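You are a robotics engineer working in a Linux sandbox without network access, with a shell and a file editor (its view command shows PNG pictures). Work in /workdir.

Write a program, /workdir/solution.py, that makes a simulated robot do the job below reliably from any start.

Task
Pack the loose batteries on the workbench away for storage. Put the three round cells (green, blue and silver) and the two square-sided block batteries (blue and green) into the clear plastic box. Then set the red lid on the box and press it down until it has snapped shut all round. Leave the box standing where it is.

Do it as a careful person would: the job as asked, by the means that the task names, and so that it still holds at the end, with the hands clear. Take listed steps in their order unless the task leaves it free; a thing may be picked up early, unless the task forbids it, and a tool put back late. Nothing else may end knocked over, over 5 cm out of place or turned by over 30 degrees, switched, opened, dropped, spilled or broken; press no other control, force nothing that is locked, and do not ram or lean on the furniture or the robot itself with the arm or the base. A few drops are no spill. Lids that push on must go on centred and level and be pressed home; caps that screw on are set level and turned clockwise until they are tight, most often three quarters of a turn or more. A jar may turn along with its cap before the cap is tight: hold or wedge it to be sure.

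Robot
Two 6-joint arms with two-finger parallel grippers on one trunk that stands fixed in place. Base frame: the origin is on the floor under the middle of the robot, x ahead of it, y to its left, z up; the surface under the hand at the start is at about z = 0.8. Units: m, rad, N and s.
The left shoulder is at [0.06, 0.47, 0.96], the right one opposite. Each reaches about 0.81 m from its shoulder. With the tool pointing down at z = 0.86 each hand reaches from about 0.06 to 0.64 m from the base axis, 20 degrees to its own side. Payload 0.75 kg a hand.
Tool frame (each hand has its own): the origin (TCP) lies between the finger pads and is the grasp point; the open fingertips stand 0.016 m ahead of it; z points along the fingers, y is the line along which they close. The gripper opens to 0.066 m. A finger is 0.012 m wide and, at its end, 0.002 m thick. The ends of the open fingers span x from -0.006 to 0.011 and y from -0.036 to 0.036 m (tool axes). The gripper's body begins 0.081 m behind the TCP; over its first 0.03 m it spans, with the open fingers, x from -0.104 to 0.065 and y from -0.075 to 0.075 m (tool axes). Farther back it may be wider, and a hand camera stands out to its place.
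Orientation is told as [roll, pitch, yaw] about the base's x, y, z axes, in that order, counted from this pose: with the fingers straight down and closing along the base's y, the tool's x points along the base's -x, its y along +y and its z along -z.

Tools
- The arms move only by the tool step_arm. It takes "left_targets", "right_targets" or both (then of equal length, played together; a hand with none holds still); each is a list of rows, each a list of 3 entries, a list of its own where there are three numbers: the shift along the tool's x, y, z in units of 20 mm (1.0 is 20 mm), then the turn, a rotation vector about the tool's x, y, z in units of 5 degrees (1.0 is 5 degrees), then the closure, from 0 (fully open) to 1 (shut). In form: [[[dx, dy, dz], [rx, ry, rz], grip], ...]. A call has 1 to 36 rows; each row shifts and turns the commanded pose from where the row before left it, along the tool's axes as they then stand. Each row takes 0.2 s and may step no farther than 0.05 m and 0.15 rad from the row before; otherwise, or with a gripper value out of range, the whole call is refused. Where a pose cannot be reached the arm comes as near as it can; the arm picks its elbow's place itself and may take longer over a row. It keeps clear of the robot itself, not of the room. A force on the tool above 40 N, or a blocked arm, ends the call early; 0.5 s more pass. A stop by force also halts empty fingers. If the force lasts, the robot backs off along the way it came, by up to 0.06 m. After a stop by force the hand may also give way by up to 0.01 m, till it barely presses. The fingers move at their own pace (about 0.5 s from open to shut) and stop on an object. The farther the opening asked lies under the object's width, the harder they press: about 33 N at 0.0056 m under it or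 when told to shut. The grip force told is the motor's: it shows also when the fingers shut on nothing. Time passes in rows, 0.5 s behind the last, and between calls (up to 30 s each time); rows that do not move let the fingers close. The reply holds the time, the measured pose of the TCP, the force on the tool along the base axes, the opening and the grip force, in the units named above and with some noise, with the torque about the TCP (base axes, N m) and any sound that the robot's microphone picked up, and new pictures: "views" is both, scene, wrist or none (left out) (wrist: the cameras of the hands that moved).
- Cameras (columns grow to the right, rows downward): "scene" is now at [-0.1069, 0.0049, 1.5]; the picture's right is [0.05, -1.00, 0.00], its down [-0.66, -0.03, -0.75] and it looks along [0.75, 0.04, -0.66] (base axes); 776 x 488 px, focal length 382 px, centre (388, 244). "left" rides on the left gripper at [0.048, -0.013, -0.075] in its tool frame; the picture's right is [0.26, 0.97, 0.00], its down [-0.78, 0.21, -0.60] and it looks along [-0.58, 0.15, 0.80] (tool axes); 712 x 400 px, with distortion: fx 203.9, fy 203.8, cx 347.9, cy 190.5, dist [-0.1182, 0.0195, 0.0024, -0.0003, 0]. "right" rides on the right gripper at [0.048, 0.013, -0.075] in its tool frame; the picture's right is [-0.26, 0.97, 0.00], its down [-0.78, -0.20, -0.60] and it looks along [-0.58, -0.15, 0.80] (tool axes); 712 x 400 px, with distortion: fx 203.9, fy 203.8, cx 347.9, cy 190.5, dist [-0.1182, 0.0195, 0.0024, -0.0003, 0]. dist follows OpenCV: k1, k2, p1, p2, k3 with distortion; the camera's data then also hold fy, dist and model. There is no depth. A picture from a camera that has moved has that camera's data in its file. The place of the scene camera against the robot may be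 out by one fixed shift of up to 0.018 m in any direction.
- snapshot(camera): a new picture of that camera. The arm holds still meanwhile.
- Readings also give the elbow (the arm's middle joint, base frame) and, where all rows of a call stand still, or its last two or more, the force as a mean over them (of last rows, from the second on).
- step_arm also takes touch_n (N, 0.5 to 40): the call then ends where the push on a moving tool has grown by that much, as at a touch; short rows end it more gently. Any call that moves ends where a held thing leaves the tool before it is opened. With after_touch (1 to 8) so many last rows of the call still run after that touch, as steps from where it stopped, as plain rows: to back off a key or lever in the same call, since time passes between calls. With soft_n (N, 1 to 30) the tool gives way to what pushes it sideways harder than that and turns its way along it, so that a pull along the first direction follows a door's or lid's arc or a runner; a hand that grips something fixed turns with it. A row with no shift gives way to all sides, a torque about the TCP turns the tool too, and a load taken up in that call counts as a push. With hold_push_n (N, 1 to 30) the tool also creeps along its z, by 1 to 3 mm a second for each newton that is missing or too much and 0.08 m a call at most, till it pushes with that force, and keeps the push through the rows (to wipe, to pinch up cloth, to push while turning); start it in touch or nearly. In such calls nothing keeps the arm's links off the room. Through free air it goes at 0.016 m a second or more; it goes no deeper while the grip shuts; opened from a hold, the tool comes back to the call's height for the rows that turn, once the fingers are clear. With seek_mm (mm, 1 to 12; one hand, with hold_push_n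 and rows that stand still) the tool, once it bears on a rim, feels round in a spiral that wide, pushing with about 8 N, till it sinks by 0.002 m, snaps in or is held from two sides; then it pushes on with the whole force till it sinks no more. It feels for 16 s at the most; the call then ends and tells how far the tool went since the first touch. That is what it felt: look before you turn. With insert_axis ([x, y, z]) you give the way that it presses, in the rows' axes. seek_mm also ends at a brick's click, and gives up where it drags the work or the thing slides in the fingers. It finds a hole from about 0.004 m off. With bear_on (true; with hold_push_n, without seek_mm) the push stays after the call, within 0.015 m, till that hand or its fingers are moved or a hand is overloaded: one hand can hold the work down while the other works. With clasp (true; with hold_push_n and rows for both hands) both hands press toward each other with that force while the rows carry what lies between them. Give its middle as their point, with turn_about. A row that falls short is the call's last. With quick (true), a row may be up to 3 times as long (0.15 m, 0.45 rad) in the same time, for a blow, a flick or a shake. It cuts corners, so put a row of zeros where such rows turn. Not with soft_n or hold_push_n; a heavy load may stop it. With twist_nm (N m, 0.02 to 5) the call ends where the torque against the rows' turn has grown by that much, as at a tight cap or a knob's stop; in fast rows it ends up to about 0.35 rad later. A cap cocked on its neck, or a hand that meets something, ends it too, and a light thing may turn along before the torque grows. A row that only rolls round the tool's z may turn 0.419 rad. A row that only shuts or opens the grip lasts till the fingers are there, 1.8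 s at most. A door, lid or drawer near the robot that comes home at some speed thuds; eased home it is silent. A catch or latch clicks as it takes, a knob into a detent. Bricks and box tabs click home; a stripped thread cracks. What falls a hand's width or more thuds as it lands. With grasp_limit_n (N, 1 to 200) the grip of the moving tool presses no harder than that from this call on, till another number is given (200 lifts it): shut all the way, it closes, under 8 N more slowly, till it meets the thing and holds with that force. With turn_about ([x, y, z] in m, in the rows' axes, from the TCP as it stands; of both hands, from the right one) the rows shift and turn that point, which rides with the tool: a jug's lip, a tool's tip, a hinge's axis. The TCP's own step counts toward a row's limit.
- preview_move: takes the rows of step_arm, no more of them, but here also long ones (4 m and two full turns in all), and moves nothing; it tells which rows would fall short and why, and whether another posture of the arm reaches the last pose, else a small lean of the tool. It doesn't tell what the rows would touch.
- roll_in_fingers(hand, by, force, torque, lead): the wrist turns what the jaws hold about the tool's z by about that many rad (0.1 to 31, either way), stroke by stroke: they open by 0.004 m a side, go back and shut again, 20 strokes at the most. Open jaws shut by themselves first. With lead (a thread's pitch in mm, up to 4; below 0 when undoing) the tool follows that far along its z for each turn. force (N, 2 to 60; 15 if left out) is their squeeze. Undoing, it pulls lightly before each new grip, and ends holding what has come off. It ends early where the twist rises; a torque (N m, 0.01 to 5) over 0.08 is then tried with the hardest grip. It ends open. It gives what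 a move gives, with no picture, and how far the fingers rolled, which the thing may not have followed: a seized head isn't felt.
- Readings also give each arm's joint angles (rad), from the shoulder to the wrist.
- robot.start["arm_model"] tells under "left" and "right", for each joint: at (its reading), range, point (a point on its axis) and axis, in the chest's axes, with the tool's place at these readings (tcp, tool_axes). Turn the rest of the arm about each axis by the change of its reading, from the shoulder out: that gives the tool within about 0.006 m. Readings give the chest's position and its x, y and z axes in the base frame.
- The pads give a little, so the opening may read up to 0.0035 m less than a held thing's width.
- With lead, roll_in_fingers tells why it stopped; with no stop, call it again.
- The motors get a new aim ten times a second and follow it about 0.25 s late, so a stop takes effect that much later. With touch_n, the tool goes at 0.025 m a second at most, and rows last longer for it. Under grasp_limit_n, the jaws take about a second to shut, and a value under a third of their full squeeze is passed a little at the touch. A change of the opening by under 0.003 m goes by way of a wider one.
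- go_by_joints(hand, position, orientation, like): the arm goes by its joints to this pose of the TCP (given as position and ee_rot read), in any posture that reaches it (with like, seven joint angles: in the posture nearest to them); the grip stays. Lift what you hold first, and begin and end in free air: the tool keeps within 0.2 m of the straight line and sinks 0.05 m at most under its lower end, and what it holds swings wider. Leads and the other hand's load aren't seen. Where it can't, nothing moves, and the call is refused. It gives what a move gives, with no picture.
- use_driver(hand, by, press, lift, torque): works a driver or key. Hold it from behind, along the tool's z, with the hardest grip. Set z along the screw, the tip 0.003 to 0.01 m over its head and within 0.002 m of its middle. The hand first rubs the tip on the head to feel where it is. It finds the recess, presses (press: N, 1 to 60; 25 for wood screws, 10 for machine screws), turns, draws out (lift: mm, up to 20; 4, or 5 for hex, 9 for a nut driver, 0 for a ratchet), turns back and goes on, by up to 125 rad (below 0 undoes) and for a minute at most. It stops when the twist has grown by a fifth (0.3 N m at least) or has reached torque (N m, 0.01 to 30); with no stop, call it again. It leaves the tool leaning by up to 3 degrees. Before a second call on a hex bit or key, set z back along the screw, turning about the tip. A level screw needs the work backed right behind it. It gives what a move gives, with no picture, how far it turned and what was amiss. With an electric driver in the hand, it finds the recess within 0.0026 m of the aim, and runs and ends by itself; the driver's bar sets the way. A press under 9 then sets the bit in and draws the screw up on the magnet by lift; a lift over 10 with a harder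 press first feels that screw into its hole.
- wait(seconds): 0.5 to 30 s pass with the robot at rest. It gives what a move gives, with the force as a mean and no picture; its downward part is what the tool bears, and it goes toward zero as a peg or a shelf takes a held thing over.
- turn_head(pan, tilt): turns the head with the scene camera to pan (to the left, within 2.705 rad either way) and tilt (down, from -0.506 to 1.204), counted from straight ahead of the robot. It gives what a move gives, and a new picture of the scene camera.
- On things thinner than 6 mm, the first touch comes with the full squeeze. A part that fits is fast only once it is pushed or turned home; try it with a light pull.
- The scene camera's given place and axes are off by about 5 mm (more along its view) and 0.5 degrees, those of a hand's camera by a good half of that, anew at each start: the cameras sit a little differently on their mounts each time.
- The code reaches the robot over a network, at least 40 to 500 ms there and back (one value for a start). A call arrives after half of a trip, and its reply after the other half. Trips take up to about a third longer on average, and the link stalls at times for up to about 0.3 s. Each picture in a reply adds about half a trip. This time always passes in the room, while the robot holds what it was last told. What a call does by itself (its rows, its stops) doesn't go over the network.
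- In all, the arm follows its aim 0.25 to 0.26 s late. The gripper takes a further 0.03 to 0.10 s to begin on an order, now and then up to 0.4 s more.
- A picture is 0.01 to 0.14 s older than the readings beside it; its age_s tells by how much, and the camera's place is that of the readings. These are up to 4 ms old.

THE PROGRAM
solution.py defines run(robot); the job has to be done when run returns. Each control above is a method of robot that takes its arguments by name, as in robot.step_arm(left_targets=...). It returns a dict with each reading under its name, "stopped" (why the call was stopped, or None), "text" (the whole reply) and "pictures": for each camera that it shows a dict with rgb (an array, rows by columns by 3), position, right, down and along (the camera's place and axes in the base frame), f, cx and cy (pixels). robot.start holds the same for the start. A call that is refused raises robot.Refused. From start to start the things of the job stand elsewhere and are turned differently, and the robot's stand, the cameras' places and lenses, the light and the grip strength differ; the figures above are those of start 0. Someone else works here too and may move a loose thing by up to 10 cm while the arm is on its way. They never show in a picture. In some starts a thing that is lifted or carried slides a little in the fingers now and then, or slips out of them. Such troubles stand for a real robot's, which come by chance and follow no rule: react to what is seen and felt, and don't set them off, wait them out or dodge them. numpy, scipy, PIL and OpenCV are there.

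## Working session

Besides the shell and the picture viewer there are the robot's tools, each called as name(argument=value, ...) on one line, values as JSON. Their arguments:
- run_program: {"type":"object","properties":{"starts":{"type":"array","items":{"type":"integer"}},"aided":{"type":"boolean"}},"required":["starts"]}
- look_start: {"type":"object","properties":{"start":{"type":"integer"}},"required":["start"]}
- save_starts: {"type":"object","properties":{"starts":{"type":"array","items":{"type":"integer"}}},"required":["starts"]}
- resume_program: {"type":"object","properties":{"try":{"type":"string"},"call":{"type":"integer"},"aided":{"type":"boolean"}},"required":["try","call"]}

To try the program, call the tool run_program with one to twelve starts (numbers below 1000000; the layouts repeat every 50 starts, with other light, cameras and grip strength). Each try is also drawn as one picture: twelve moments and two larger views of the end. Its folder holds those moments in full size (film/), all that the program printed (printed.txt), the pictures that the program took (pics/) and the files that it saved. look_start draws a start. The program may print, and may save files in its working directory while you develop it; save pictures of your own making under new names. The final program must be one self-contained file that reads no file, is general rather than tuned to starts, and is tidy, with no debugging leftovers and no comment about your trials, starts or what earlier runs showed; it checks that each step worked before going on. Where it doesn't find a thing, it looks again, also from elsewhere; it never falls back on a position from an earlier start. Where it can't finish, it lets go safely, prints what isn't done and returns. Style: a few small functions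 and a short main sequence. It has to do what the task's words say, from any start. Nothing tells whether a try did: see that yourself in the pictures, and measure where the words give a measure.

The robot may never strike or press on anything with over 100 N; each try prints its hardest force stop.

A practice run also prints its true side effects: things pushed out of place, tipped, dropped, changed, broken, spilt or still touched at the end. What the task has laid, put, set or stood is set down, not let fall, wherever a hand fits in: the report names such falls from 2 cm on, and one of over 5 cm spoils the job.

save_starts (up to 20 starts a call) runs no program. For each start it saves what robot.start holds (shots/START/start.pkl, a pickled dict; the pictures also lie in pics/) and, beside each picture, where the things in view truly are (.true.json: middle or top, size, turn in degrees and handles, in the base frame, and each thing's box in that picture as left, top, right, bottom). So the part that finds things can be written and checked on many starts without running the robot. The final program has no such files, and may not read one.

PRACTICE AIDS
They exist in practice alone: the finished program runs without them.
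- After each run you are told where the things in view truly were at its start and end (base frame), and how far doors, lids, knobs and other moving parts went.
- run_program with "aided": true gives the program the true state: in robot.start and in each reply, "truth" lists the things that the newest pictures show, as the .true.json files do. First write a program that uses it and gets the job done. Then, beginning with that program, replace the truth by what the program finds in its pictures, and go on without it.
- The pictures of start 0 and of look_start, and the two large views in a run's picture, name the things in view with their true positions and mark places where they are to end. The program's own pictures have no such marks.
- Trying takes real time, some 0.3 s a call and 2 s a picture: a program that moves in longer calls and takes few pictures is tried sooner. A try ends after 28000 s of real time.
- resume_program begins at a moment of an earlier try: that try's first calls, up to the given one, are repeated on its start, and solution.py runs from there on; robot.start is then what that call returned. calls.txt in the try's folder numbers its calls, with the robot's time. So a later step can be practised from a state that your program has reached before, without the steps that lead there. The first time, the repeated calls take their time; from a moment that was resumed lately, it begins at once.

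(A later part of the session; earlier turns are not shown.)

```bash
cd /workdir && ls && cat src/1_base.py src/2_arm.py
```

```text
__pycache__
build.sh
bx.py
bx2.py
bx3.py
cam.py
carve.py
crop.py
dev.py
drv_lid.py
ed.py
edge.py
f1.py
f2.py
g1.py
g2.py
g3.py
gt.pkl
h1.py
kin.py
m1.py
m2.py
mont.py
mot.py
mounts.pkl
off.py
ov.py
pics
pl.py
plot.py
rec.py
runs
sh.py
shapes.py
shots
sol.py
solution.py
src
start0
t1.py
t2.py
t3.py
t4.py
t5.py
t6.py
t7.py
t8.py
t9.py
tab.py
v
x_place.py
x_press.py
x_tol.py
"""Pack five loose batteries into the clear box and snap its red lid on.

Things are found by fitting their known outlines to the edges in pictures. The same fit first
calibrates the arms, whose readings are several degrees off. Poses are 4x4 matrices in the base
frame; most helpers also take stacks of them.
"""
import itertools

import cv2
import numpy as np
from numpy.linalg import inv, norm
from scipy.ndimage import gaussian_filter1d
from scipy.spatial.transform import Rotation

MM, DEG = 0.001, np.pi / 180
X, Y, Z = np.eye(3)
TABLE = 0.8
WORK_AREA = np.array([0.4, 0, TABLE])


class Trouble(Exception):
    """A step did not work."""


# ---------------------------------------------------------------- geometry

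def pose(at=(0, 0, 0), turn=(0, 0, 0)):
    """Pose from a position and a rotation vector."""
    at, turn = np.broadcast_arrays(np.asarray(at, float), np.asarray(turn, float))
    T = np.zeros(at.shape[:-1] + (4, 4))
    T[..., :3, :3] = Rotation.from_rotvec(turn.reshape(-1, 3).copy()).as_matrix().reshape(at.shape + (3,))
    T[..., :3, 3] = at
    T[..., 3, 3] = 1
    return T


def spin(axis, angle):
    return pose(turn=np.multiply.outer(angle, axis))


def carried(T, points):
    return points @ np.swapaxes(T[..., :3, :3], -1, -2) + T[..., None, :3, 3]


def nudged(T, change):
    """T shifted by change[:3] and turned about its own origin by change[3:], in base axes."""
    return pose(T[:3, 3] + change[..., :3], change[..., 3:]) @ pose(-T[:3, 3]) @ T


def gap(A, B):
    """The change that nudges A into B."""
    turn = Rotation.from_matrix(B[..., :3, :3] @ A[:3, :3].T).as_rotvec()
    return np.concatenate([B[..., :3, 3] - A[:3, 3], turn], -1)


def unit(v):
    return v / (norm(v, axis=-1, keepdims=True) + 1e-15)


def grid(*axes):
    return np.array(list(itertools.product(*axes)), float)


def ring(a, b, r, z, n=7):
    """Corners of a rounded rectangle with half sizes a, b, anticlockwise."""
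    quarter = np.repeat(np.arange(4), n)
    angle = (quarter + np.tile(np.linspace(0, 1, n), 4)) * np.pi / 2
    side = np.array([[1, 1], [-1, 1], [-1, -1], [1, -1]])[quarter]
    return np.c_[side * [a - r, b - r] + r * np.c_[np.cos(angle), np.sin(angle)], np.full(4 * n, z)]


def along(corners, step, gauge=None):
    """Points and directions along a polyline, evenly spaced on it or on its image `gauge`."""
    lengths = norm(np.diff(corners if gauge is None else gauge, axis=0), axis=1)
    ends = np.cumsum(lengths)
    count = max(1, round(ends[-1] / step))
    marks = (np.arange(count) + 0.5) * ends[-1] / count
    k = np.searchsorted(ends, marks)
    sides = np.diff(corners, axis=0)[k]
    return corners[k + 1] - sides * ((ends[k] - marks) / lengths[k])[:, None], unit(sides)


def closed(corners):
    return np.vstack([corners, corners[:1]])


# ---------------------------------------------------------------- the robot's build

ELBOW, FOREARM, WRIST_TO_TCP = np.array([0.05955, 0, 0.3]), 0.3, 0.1997
LIMITS = np.array([[-3, -1.75, 0.1, -3, -1.79, -3], [3, 1.17, 3.05, 3, 2.15, 3]])
OPEN, TIP = 0.066, np.array([3.5, 0, 15]) * MM
DOWN = spin(Y, np.pi)


def forward(q):
    """Pose of the tool from the shoulder."""
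    waist, shoulder, elbow, forearm, wrist, roll = np.moveaxis(q, -1, 0)
    return (spin(Z, waist) @ spin(Y, shoulder) @ pose(ELBOW) @ spin(Y, elbow) @ pose(Z * FOREARM)
            @ spin(Z, forearm) @ spin(Y, wrist) @ spin(Z, roll) @ pose(Z * WRIST_TO_TCP))


def backward(T, bend):
    """Joint angles for a pose from the shoulder, with the wrist bent to the side `bend` (1 or -1)."""
    wrist = T[..., :3, 3] - WRIST_TO_TCP * T[..., :3, 2]
    upper, span = norm(ELBOW), np.clip(norm(wrist, axis=-1), 0.01, norm(ELBOW) + FOREARM - 1e-6)
    waist = np.arctan2(wrist[..., 1], wrist[..., 0])
    slope = np.arctan2(norm(wrist[..., :2], axis=-1), wrist[..., 2])
    excess = (upper ** 2 - FOREARM ** 2) / span
    shoulder = slope - np.arccos((span + excess) / (2 * upper)) - np.arctan2(ELBOW[0], ELBOW[2])
    pitch = slope + np.arccos((span - excess) / (2 * FOREARM))
    M = spin(Y, -pitch) @ spin(Z, -waist) @ T
    return np.stack([waist, shoulder, pitch - shoulder,
                     np.arctan2(bend * M[..., 1, 2], bend * M[..., 0, 2]),
                     bend * np.arccos(np.clip(M[..., 2, 2], -1, 1)),
                     np.arctan2(bend * M[..., 2, 1], -bend * M[..., 2, 0])], -1)


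def aim(heading, lean, roll=0):
    """Tool turned so that its fingers lean from straight down toward a heading."""
    return spin(Z, heading) @ spin(Y, -lean) @ DOWN @ spin(Z, roll)


def finger_points(width, side):
    """Points on one finger, in the tool frame."""
    u, v, z = grid((0, 0.5, 1), (0, 1), np.linspace(-73, 15, 17)).T
    back, front = np.interp(z, (-50, 15), (-26, -1.5)), np.interp(z, (-46, -40, 15), (27, 20, 8.5))
    inner, outer = np.interp(z, (-50, 15), (4, 0)), np.interp(z, (-42, 15), (25, 1.5))
    return np.c_[back + u * (front - back), side * (width / 2 / MM + inner + v * (outer - inner)), z] * MM


HAND_BODY = MM * np.vstack([grid((-20, 0, 20), np.linspace(-75, 75, 11), (-73, -88, -102)),
                            grid(np.linspace(-113, -35, 6), (-21, 0, 21), (-97, -118, -138)),
                            grid((40, 60), (-24, -8, 8, 24), (-72, -90)),
                            grid((-30, 0, 30), (-30, 0, 30), np.linspace(-120, -240, 7))])


def hand_points(width):
    return np.vstack([finger_points(width, -1), finger_points(width, 1), HAND_BODY])


def reachable(q):
    """Whether postures lie within the joints' ranges and away from a stretched elbow or straight wrist."""
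    return ((q > LIMITS[0]) & (q < LIMITS[1])).all(-1) & (q[..., 2] > 0.8) & (abs(q[..., 4]) > 0.2)


def smooth(path):
    return reachable(path).all() and abs(np.diff(path, axis=0)).max(initial=0) < 0.6


class Arm:
    """One arm. `error` holds its calibration: a shift of its base and six joint offsets."""

    spread = np.r_[np.array([6, 4, 3]) * MM, np.array([1.2, 0.5, 0.5, 3, 3, 3]) * DEG]

    def __init__(self, rig, name):
        self.rig, self.name, self.side = rig, name, 1 if name == "left" else -1
        self.shoulder = np.array([0.06, 0.47 * self.side, 0.96])
        self.mount = (pose([0.04811, -0.01278, -0.07411], [-0.5439, -0.4180, 1.2636]) if name == "left" else
                      pose([0.04823, 0.01272, -0.07476], [-0.4486, -0.5818, 1.7588]))
        self.error = np.zeros(9)
        self.learnt = np.zeros((2, 6))
        self.opening = OPEN
        self.held = self.hold = self.source = None

    def read(self, reply, reset):
        """Take the readings; the pose is told more finely than the joint angles, so it refines them."""
        turn = Rotation.from_euler("xyz", reply[self.name + "_ee_rot"]).as_rotvec()
        told = pose(reply[self.name + "_position"] - self.shoulder, turn) @ DOWN
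        q = np.delete(reply[self.name + "_joint angles"], 2)
        q[[0, 3, 5]] *= -self.side
        weight = np.array([1, 1, 1, 0.2, 0.2, 0.2])
        J = gap(forward(q), forward(q + 1e-5 * np.eye(6))) * weight / 1e-5
        self.q = q + np.linalg.solve(J @ J.T + 1e-3 * np.eye(6), J @ (weight * gap(forward(q), told)))
        self.width = reply[self.name + "_width"]
        if reset:
            self.command, self.command_q = told, self.q
        if self.held:
            self.held.pose = self.tool() @ self.hold

    def tool(self, q=None, error=None):
        """The true pose of the tool."""
        q, error = self.q if q is None else q, self.error if error is None else error
        return pose(self.shoulder + error[..., :3]) @ forward(q + error[..., 3:])

    def joints(self, T, bend=1):
        return backward(pose(-self.shoulder - self.error[:3]) @ T, bend) - self.error[3:]

    def slack(self, q):
        """Lowest and highest lead of the joints over their command that friction and weight allow."""
        reach = 0.3 * (np.sin(q[1] + 0.2) + np.sin(q[1] + q[2]))
        return 1e-3 * np.array([[-3, -5, -5, -2.5, -3.5, -2.5], [3, 10 + 52 * reach, 7, 2.5, 3.5, 2.5]]) + self.learnt

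    def rows_to(self, q):
        """Rows for step_arm that take the command to a posture."""
        for count in itertools.count(1):
            poses = [self.command, *forward(np.linspace(self.command_q, q, count + 1)[1:])]
            steps = np.array([gap(np.eye(4), inv(A) @ B) for A, B in zip(poses, poses[1:])])
            if norm(steps[:, :3], axis=1).max() < 0.04 and norm(steps[:, 3:], axis=1).max() < 0.14:
                self.command, self.command_q = poses[-1], q
                grip = float(1 - self.opening / OPEN)
                return [[(s[:3] / 0.02).tolist(), (s[3:] / (5 * DEG)).tolist(), grip] for s in steps]

    def follow(self, path, free=True, pause=1, **options):
        """Move through postures, leading each joint by its slack. In free air the slack is learnt."""
        rows = []
        for before, q in zip([self.q, *path], path):
            way = np.clip((q - before) * len(path) / [0.002, 0.0015, 0.003, 0.005, 0.005, 0.008], -1, 1)
            low, high = self.slack(q)
            rest = q - (low + high) / 2
            rows += self.rows_to(rest + way * abs(way) * (high - low) / 2)
        rows += self.rows_to(self.command_q) * pause + self.rows_to(rest)
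        for i in range(0, len(rows), 36):
            self.rig.take(self.rig.robot.step_arm(**{self.name + "_targets": rows[i:i + 36]}, **options))
        if free:
            if abs(self.q - q).max() > 0.15:
                raise Trouble(f"the {self.name} arm did not arrive")
            lesson = np.array([way > 0.95, way < -0.95]) * 0.4 * np.clip(self.q - q, -0.01, 0.01)
            self.learnt = np.clip(self.learnt + lesson, -0.012, 0.012)

    def grip(self, opening, force=200, pause=3):
        self.opening = opening
        self.follow([self.q], free=False, pause=pause, grasp_limit_n=force)

    def seize(self, thing, width, force=200):
        """Shut the fingers on a thing, gently at first."""
        self.grip(0, force=8, pause=7)
        self.grip(0, force)
        if not width - 0.006 < self.width < width + 0.004:
            raise Trouble(f"the fingers missed the {thing.name}")
        self.held, self.hold, self.source = thing, inv(self.tool()) @ thing.pose, self.tool()

    def release(self, opening):
        self.held = None
        self.grip(opening, pause=5)

    def line(self, A, B, bend=1, step=0.01):
        """Postures along the straight way between two poses."""
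        change = gap(A, B)
        count = 1 + int(max(norm(change[:3]), 0.2 * norm(change[3:])) / step)
        return self.joints(nudged(A, np.outer(np.arange(1, count + 1) / count, change)), bend)

    def move(self, T, step=0.01, free=True):
        path = self.line(self.tool(), T, np.sign(self.q[4]), step)
        if abs(np.diff([self.q, *path], axis=0)).max() > 1:
            raise Trouble(f"the {self.name} arm cannot go straight there")
        self.follow(path, free)

    def settle(self, T, tolerance=1.5 * MM, step=0.01, free=True):
        """Move to a pose and correct a few times until it is met."""
        for _ in range(5 if free else 2):
            self.move(T, step, free)
            if norm(gap(self.tool(), T) * [1, 1, 1, 0.06, 0.06, 0.06]) < tolerance:
                return

    def clearance(self, tools, width=None, without=None):
        points = hand_points(width or max(self.width, self.opening))
        if self.held:
            points = np.vstack([points, carried(self.hold, self.held.corners)])
        return self.rig.clearance(carried(tools, points), self, without or self.held)

    def blinds(self, eye):
        """Convex bodies of this arm that may block a camera's sight."""
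        fingers = [finger_points(self.width, side) for side in (1, -1)]
        bodies = [f[(f[:, 2] > low) & (f[:, 2] < high)] for f in fingers for low, high in ((-0.041, 0.02), (-0.063, -0.039))]
        if eye is not self:
            elbow = pose(self.shoulder) @ spin(Z, self.q[0]) @ spin(Y, self.q[1]) @ pose(ELBOW) @ spin(Y, self.q[2])
            bodies += [*fingers, HAND_BODY, carried(inv(self.tool()) @ elbow, grid((-0.04, 0.04), (-0.04, 0.04), (-0.04, 0.34)))]
        return [carried(self.tool(), body) for body in bodies]

    def route(self, goal):
        """A free path to a posture, raised as far as need be, or None."""
        count = 2 + int(max(abs(goal - self.q) * [5, 5, 4, 2, 2, 1]) / 0.25)
        share = np.r_[0, 0, np.linspace(0, 1, count), 1, 1, 1]
        arch = np.r_[1 / 3, 2 / 3, np.ones(count), 2 / 3, 1 / 3, 0]
        for lift in (0, 0.015, 0.03, 0.06, 0.1, 0.15, 0.2):
            path = self.q + np.outer(share, goal - self.q)
            path[:, :3] = self.joints(pose(np.outer(arch * lift, Z)) @ self.tool(path))[:, :3]
            if self.clearance(self.tool(path[2:-3])).min() > 0.015:
                return path if lift else path[3:-3]
        return None

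    def travel(self, goal):
        """Go to a posture through free air."""
        if goal[4] * self.q[4] < 0:
            self.flip_wrist()
        path = self.route(goal)
        if path is None:
            raise Trouble(f"the {self.name} arm has no free way")
        self.follow(path)

    def flip_wrist(self):
        """Bend the wrist to its other side, high above the rest place; rows cannot do that."""
        q = np.array([0, -0.5, 2.1, 0, 0.5 * np.sign(self.q[4]), 0])
        self.travel(q)
        q[4] *= -1
        T = forward(q)
        turn = Rotation.from_matrix((T @ DOWN)[:3, :3]).as_euler("xyz")
        reply = self.rig.robot.go_by_joints(hand=self.name, position=(T[:3, 3] + self.shoulder).tolist(),
                                            orientation=turn.tolist(), like=np.insert(q, 2, 0).tolist())
        self.command, self.command_q = T, q
        self.rig.take(reply)

    def park(self):
        """Go to the rest place beside the work, out of the head camera's sight of it."""
        goal = np.array([0.2 * self.side, -0.5, 2.1, 0, 1.2 * np.sign(self.q[4]), 0])
        if abs(self.q - goal).max() > 0.1:
            self.travel(goal)
```

```bash
cd /workdir && cat src/3_things.py src/4_sight.py
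```

```text
# ---------------------------------------------------------------- things

def outside(a, b):
    """Signed distance to the overlap of two bodies that cross at right angles."""
    return np.hypot(np.maximum(a, 0), np.maximum(b, 0)) + np.minimum(np.maximum(a, b), 0)


def turned(height, stance, step, full=180):
    """A stance at a height over the bench, turned about the vertical in steps of degrees."""
    return pose(Z * (TABLE + height)) @ spin(Z, np.arange(0, full, step) * DEG) @ stance


def silhouette(corners, eye, step=0.008):
    """Points and directions on the outline of a convex body, clockwise as seen from the eye."""
    rays = unit(corners - eye)
    ahead = unit(rays.mean(0))
    right = unit(np.cross(ahead, [0.3, 0.5, 0.1]))
    flat = np.c_[rays @ right, rays @ np.cross(ahead, right)] / (rays @ ahead)[:, None]
    order = cv2.convexHull(np.float32(flat * 1000), returnPoints=False)[:, 0]
    return along(closed(corners[order]), step, closed(rays[order]))


class Thing:
    """A rounded prism about its middle: half sizes a, b, corner radius r and half height h."""

    grain, relief, trim = 3 * MM, 0, ()

    def __init__(self, colour):
        self.colour, self.name = colour, f"{colour} {type(self).__name__.lower()}"
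        self.colours = (colour, *self.trim)
        self.a, self.b, self.r, self.h = np.array(self.size) * MM
        self.corners = np.vstack(self.rings())
        self.pose, self.astray = None, False

    def ring(self, z, inset=0):
        return ring(self.a - inset, self.b - inset, self.r - inset, z)

    def rings(self):
        return self.ring(-self.h), self.ring(self.h)

    def outline(self, eye):
        """Points and directions on its edges; the darker side lies to their right."""
        return silhouette(self.corners, eye)

    def part(self, colour, eye):
        """The outline of the part that has one of its colours."""
        return self.outline(eye)

    def beside(self, local):
        return outside(abs(local[..., 0]) - self.a + self.r, abs(local[..., 1]) - self.b + self.r) - self.r

    def distance(self, points):
        local = carried(inv(self.pose), points)
        return outside(self.beside(local), abs(local[..., 2]) - self.h)


class Cell(Thing):
    size, trim = (6.8, 6.8, 6.79, 24.7), ("black",)

    def part(self, colour, eye):
        end = self.ring(self.h if colour == "black" else -self.h)
        return silhouette(np.vstack([end, self.ring(self.h - 0.01)]), eye, 4 * MM)

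    def stances(self):
        return [turned(self.r, spin(Y, np.pi / 2), 7.5, 360)]


class Block(Thing):
    size = 12.75, 8.3, 2.2, 21.85

    def stances(self):
        return [turned(self.h, np.eye(4), 12), turned(self.b, spin(X, np.pi / 2), 12), turned(self.a, spin(Y, np.pi / 2), 12)]


class Dish(Thing):
    size = 75, 75, 74.99, 21


class Lid(Thing):
    size = 84.4, 48.4, 29.1, 7.9

    def rings(self):
        return self.ring(-self.h), self.ring(self.h - 2.4 * MM), self.ring(self.h - 0.7 * MM, 0.5 * MM), self.ring(self.h, 2.2 * MM)

    def stances(self):
        return [turned(0.042 + self.h, np.eye(4), 4)]

    tab = grid((83.5, 85.5), (-22, 22), (-16, 4)) * MM

    def outline(self, eye):
        """Its body, and the tab that hangs at each end."""
        return np.concatenate([silhouette(corners, eye) for corners in (self.corners, self.tab, self.tab * [-1, 1, 1])], axis=1)


class Box(Thing):
    size, grain, relief = (81.5, 45.5, 27, 29.8), 1.4 * MM, 0.027

    def rings(self):
        return self.ring(self.h), self.ring(self.h - 5 * MM), ring(0.07, 0.034, 0.0205, 3 * MM - self.h)

    def stances(self):
        return [turned(self.h, np.eye(4), 2)]

    def distance(self, points):
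        """Distance from its wall, which tapers and rounds off into the floor."""
        local = carried(inv(self.pose), points)
        inset = np.interp(local[..., 2] + self.h, (0.003, 0.01, 0.055), (0.018, 0.012, 0.005))
        return outside(abs(self.beside(local) + inset / 2) - inset / 2, local[..., 2] - self.h)

    def holds(self, thing):
        if thing.astray:
            return False
        middle = (inv(self.pose) @ thing.pose)[:3, 3]
        return self.beside(middle) < -0.01 and middle[2] < 0.015

    def outline(self, eye):
        """The three edges of the rim and the edge of the floor; each lies a little differently on the far side."""
        edges = []
        for inset, r, far, near, sense in ((0, 27, 59.6, 54.4, -1), (1.8, 25, 57.2, 57.4, 1),
                                           (5, 22.3, 54.9, 57.1, -1), (11.5, 20.5, 7, 11.7, 1)):
            points, ways = along(closed(ring(self.a - inset * MM, self.b - inset * MM, r * MM, -self.h)), 5 * MM)
            points[:, 2] += np.where(np.cross(points - eye, ways)[:, 2] > 0, far, near) * MM
            edges.append((points, sense * ways))
        return np.concatenate(edges, axis=1)


class Fingers:
    """The edges of the open fingers, which tell how a hand's camera sits on its mount."""

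    colour = "black"

    def __init__(self, width):
        self.width, self.pose = width, np.eye(4)

    def outline(self, eye):
        bulge, radius = np.array([18.57, -50.31]), 8.7
        toward = eye[[0, 2]] / MM - bulge
        angles = np.r_[np.linspace(25, -25, 6) * DEG, np.arctan2(toward[1], toward[0]) + np.arccos(radius / norm(toward))]
        *arc, (x, z) = bulge + radius * np.c_[np.cos(angles), np.sin(angles)]
        lines = ([(8.7, 1.7, 13.6), (17.2, 19.8, -28.5)], [(-24.7, 6.3, -48), (-2.2, 0, 13.1)],
                 [(0.5, -0.2, 15.1), (6.4, -0.2, 15.1)], [(x, 13, z), (x, 22, z)], [(u, 25.2, v) for u, v in arc])
        return np.concatenate([along((np.array(line[::side]) * MM + Y * self.width / 2) * [1, side, 1], 3 * MM)
                               for side in (1, -1) for line in lines], axis=1)


# ---------------------------------------------------------------- sight

PIXEL = 1.5 * MM
CHANNELS = {"red": 0, "green": 1, "blue": 2}
ON_BENCH = np.array([0.02, 0.02, 1e-5, 1e-5, 1e-5, 0.3])


def ramp(value, zero, one):
    return np.clip((value - zero) / (one - zero), 0, 1)


def blur(image, sigma):
    return cv2.GaussianBlur(image, (0, 0), sigma)


def sample(image, uv):
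    return cv2.remap(image, np.float32(uv), None, cv2.INTER_LINEAR)


def hues(rgb):
    """How far each pixel has each of the named colours, from 0 to 1."""
    high, low = rgb.max(-1), rgb.min(-1)
    lead = (rgb - np.maximum(np.roll(rgb, 1, -1), np.roll(rgb, 2, -1))) / (high[..., None] + 0.1)
    grey = ramp((high - low) / (high + 0.3), 0.2, 0.1)
    return {"red": ramp(lead[..., 0], 0.28, 0.45), "green": ramp(lead[..., 1], 0.04, 0.16),
            "blue": ramp(lead[..., 2], 0.05, 0.17), "black": ramp(high, 0.7, 0.45) * grey,
            "pale": ramp(low, 0.4, 0.55) * grey}


def textures(rgb, seen):
    """The hues of a top view, with "silver" for pale print and "clear" for the faint shade of plastic."""
    maps = {name: hue * seen for name, hue in hues(rgb).items()}
    pale = cv2.erode(maps["pale"], np.ones((3, 3)))
    light = np.log(rgb.mean(-1) + 0.01)
    relief = (light - blur(light * pale, 1.5) / (blur(pale, 1.5) + 1e-4)) * pale
    maps["silver"] = ramp(blur(abs(relief), 1), 0.005, 0.038) * maps["pale"]
    maps["clear"] = -0.5 * np.tanh(relief / 0.01)
    return maps


class Head:
    """The head camera. `error` holds how far it sits from where it is told to be."""

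    spread = np.r_[np.full(3, 0.01), np.full(3, 0.6 * DEG)]
    name = "scene"

    def __init__(self, picture):
        axes = np.c_[picture["right"], picture["down"], picture["along"]]
        self.told = pose(picture["position"], Rotation.from_matrix(axes).as_rotvec())
        self.error = np.zeros(6)


class View:
    """A picture of the head or of a hand, scaled so that the bench is white."""

    def __init__(self, eye, picture, blinds):
        self.eye, self.q = eye, getattr(eye, "q", None)
        self.focal, self.centre = [picture["f"], picture.get("fy", picture["f"])], [picture["cx"], picture["cy"]]
        self.lens = picture.get("dist", np.zeros(5))
        self.rgb = np.float32(picture["rgb"])
        self.free = np.pad(np.ones(np.subtract(self.rgb.shape[:2], 8), np.float32), 4)
        if self.q is not None:
            self.free[-45:] = 0
        for body in blinds:
            self.hide(body)
        bench, seen = self.top_view(WORK_AREA, 0.25)
        bench = bench[seen > 0.5] if seen.mean() > 0.05 else self.rgb.reshape(-1, 3)
        self.rgb /= np.median(bench[bench.min(1) >= 0.75 * np.percentile(bench.min(1), 90)], axis=0)

    def camera(self, error=None):
        if self.q is None:
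            return nudged(self.eye.told, self.eye.error if error is None else error)
        return self.eye.tool(self.q, error) @ self.eye.mount

    def pixels(self, points, frame=None):
        """Where points show; `frame` is the pose of their frame from the camera, if that is not the base."""
        x, y, z = np.moveaxis(carried(inv(self.camera()) if frame is None else frame, points), -1, 0)
        z = np.maximum(z, np.hypot(x, y) / 2.6 + 1e-9)
        x, y, (k1, k2, p1, p2, k3) = x / z, y / z, self.lens
        r = x * x + y * y
        gain = 1 + r * (k1 + r * (k2 + r * k3)) + 2 * (p1 * y + p2 * x)
        return np.stack([x * gain + p2 * r, y * gain + p1 * r], -1) * self.focal + self.centre

    def hide(self, corners):
        """Disregard what a convex body covers."""
        if carried(inv(self.camera()), corners)[:, 2].mean() < 0:
            return
        polygon = [np.int32(self.pixels(silhouette(corners, self.camera()[:3, 3], 0.02)[0]).round())]
        cv2.fillPoly(self.free, polygon, 0)
        cv2.polylines(self.free, polygon, True, 0, 7)

    def top_view(self, middle, reach):
        """The picture laid on a level plane round a point (rows along y, columns along x), and its visible part."""
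        steps = np.arange(-round(reach / PIXEL), round(reach / PIXEL) + 1) * PIXEL
        uv = self.pixels(middle + np.stack(np.meshgrid(steps, steps, 0), -1)[:, :, 0])
        return sample(self.rgb, uv), sample(self.free, uv)

    def trace(self, thing, frame):
        """Points on a thing's outline, their pixels, and the directions toward the lighter side."""
        points, ways = thing.outline(inv(frame)[:3, 3])
        uv = self.pixels(points, frame)
        normals = unit(self.pixels(points + 1e-5 * ways, frame) - uv)[:, ::-1] * [1, -1]
        seen = isinstance(thing, Fingers) | (sample(self.free, uv[None])[0] > 0.9)
        return points[seen], uv[seen], normals[seen]

    def edges(self, thing, frame, reach):
        """The traced outline, how far off (in pixels) each point's edge is, and whether that looks like the thing's."""
        points, uv, normals = self.trace(thing, frame)
        if not len(points):
            return points, normals, np.zeros(0), np.zeros(0, bool)
        steps = np.arange(-reach - 3, reach + 3.1, 0.5)
        strips = sample(self.rgb, uv[:, None] + normals[:, None] * steps[:, None])
        hue = hues(strips)
        coloured = thing.colour in CHANNELS
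        light = strips.mean(-1)
        if coloured:
            on_pale = hue["pale"][:, -4:].min(1, keepdims=True) > 0.5
            light = np.where(on_pale & (reach <= 3), strips.min(-1), 1.5 * (light - strips[..., CHANNELS[thing.colour]]))
        slope = 2 * gaussian_filter1d(light, 1.4, order=1, mode="nearest")
        i, k = np.arange(len(uv)), 6 + np.argmax((slope * np.exp(-0.5 * (steps / reach) ** 2))[:, 6:-6], axis=1)
        before, peak, after = slope[i, k - 1], slope[i, k], slope[i, k + 1]
        good = (peak >= before) & (peak >= after)
        if thing.colour == "clear":
            good &= (peak > 0.008) & (peak < 0.14) & (hue["pale"][i, k - 6] > 0.5) & (hue["pale"][i, k + 6] > 0.5)
        elif coloured:
            inner = sum(hue[colour][i, k - 4] for colour in thing.colours)
            good &= (peak > 0.035) & (inner > 0.5) & (hue[thing.colour][i, k + 5] < 0.5)
        else:
            good &= peak > 0.045
        return points, normals, steps[k] + 0.25 * (after - before) / np.maximum(2 * peak - before - after, 1e-3), good

    def support(self, thing):
        """How many points of a thing's outline lie on an edge, and how many are in sight."""
        _, _, offsets, good = self.edges(thing, inv(self.camera()) @ thing.pose, 2)
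        return np.array([(good & (abs(offsets) < 1.2)).sum(), len(good)])


def stencil(thing, colour, T, eye, middle, half):
    """Filter for a top view that answers to the outline of one coloured part of a thing."""
    points, ways = thing.part(colour, (inv(T) @ pose(eye))[:3, 3])
    rays = carried(T, np.array([points, points + 1e-5 * ways])) - eye
    flat, ahead = (eye - middle + rays * (middle[2] - eye[2]) / rays[..., 2:])[..., :2]
    right = unit(ahead - flat)[:, ::-1] * [1, -1]
    spots = np.vstack([flat + thing.grain * right, flat - thing.grain * right])
    x, y = np.exp(-1.4 * ((spots.T[..., None] - np.arange(-half, half + 1) * PIXEL) / thing.grain) ** 2)
    return np.float32(2 * (y.T * np.repeat([1, -1], len(flat))) @ x / (y.T @ x).sum())


def likeness(views, thing, colour, poses, span):
    """How well a part shows its colour in each pose, shifted by up to `span` pixels of the top view."""
    middle = poses[0, :3, 3] + thing.relief * Z
    half = int((norm(thing.corners, axis=1).max() + 0.025) / PIXEL)
    scores = sight = 0
    for view in views:
        rgb, seen = view.top_view(middle, (span + half) * PIXEL)
        texture, eye = textures(rgb, seen)[colour], view.camera()[:3, 3]
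        scores += np.array([cv2.matchTemplate(texture, stencil(thing, colour, T, eye, middle, half), cv2.TM_CCORR)
                            for T in poses])
        sight += blur(seen, half / 6)[half:-half, half:-half]
    return scores.clip(0) / np.maximum(sight, 1)


def match(views, thing, stance, near, reach):
    """Score and pose of the best likeness of a thing, in one of its stances, within reach of a point."""
    for span in (round(reach / PIXEL), 6):
        poses = pose([*near[:2], 0]) @ stance
        scores = np.prod([likeness(views, thing, colour, poses, span) for colour in thing.colours], axis=0)
        scores *= ramp(norm(np.indices(scores.shape[1:]) - span, axis=0), 1.1 * span, 0.7 * span)
        k, row, column = np.unravel_index(scores.argmax(), scores.shape)
        found = pose(np.array([column - span, row - span, 0]) * PIXEL) @ poses[k]
        near = found[:3, 3]
    return scores.max() ** (1 / len(thing.colours)), found


def best_step(terms, drift, spread, reach):
    """Robust least squares step that brings outlines onto their edges, held back by a prior."""
    J, offsets = (np.concatenate(part) for part in zip(*terms))
    step, scale = np.zeros(len(drift)), max(0.5, reach / 4)
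    for width in (2 * scale, scale, scale):
        weights = 1 / (width ** 2 + (offsets - J @ step) ** 2)
        step = np.linalg.solve(J.T @ (J * weights[:, None]) + np.diag(spread ** -2), J.T @ (weights * offsets) - drift / spread ** 2)
    return step


def edge_terms(view, thing, frame, variants, reach):
    """How the outline moves across its edges with each small variant of the frame, and how far it has to."""
    points, normals, offsets, good = view.edges(thing, frame, reach)
    moves = view.pixels(points[good], variants) - view.pixels(points[good], frame)
    return (moves * normals[good]).sum(-1).T / 1e-6, offsets[good]


def fit(views, things, eyes=(), spread=ON_BENCH, reaches=(5, 3, 2, 2)):
    """Adjust the poses of things, and the errors of the given eyes, to the edges in the views."""
    spreads = [spread] * len(things) + [eye.spread for eye in eyes]
    ends = np.cumsum([len(s) for s in spreads])
    slots = {unknown: slice(end - len(s), end) for unknown, s, end in zip([*things, *eyes], spreads, ends)}
    drift = np.concatenate([np.zeros(6 * len(things)), *(eye.error for eye in eyes)])
    for reach in reaches:
        terms = []
        for view in views:
            back = inv(view.camera())
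            backs = inv(view.camera(view.eye.error + 1e-6 * np.eye(len(view.eye.error))))
            for thing in things:
                variants = np.vstack([back @ nudged(thing.pose, 1e-6 * np.eye(6)), backs @ thing.pose])
                moves, offsets = edge_terms(view, thing, back @ thing.pose, variants, reach)
                J = np.zeros((len(offsets), len(drift)))
                J[:, slots[thing]] = moves[:, :6]
                if view.eye in eyes:
                    J[:, slots[view.eye]] = moves[:, 6:]
                terms.append((J, offsets))
        step = best_step(terms, drift, np.concatenate(spreads), reach)
        drift += step
        for thing in things:
            thing.pose = nudged(thing.pose, step[slots[thing]])
        for eye in eyes:
            eye.error = drift[slots[eye]].copy()


def fit_mount(arm, views):
    """Find how the hand's camera sits from where it sees the open fingers."""
    fingers, drift = Fingers(arm.width), np.zeros(6)
    for reach in (22, 15, 10, 6, 4, 3, 2, 2):
        variants = inv(nudged(arm.mount, 1e-6 * np.eye(6)))
        terms = [edge_terms(view, fingers, inv(arm.mount), variants, reach) for view in views]
        step = best_step(terms, drift, np.repeat([1.2 * MM, 0.15 * DEG], 3), reach)
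        drift += step
        arm.mount = nudged(arm.mount, step)


def guess_errors(arm, views, things):
    """Search for a rough calibration that lays the coloured things on their colours."""
    random = np.random.default_rng(0)
    errors = random.normal(size=(1500, 9)) * (arm.spread + np.repeat([6 * MM, 0], [2, 7]))
    colours = [hues(view.rgb) for view in views]
    for width in (10, 8, 6, 5, 4, 3):
        scores = np.zeros(len(errors))
        for view, hue in zip(views, colours):
            backs = inv(view.camera(errors))
            for thing in things:
                points, _, normals = (part[::3] for part in view.trace(thing, inv(view.camera()) @ thing.pose))
                if len(points):
                    uv, image = view.pixels(points, backs @ thing.pose), blur(hue[thing.colour], width)
                    scores += (sample(image, uv - width * normals) - sample(image, uv + width * normals)).sum(1) / len(points) ** 0.5
        best = errors[np.argsort(scores)[-60:]]
        arm.error = best.mean(0)
        errors = random.multivariate_normal(arm.error, 1.3 * np.cov(best.T), 600)
```

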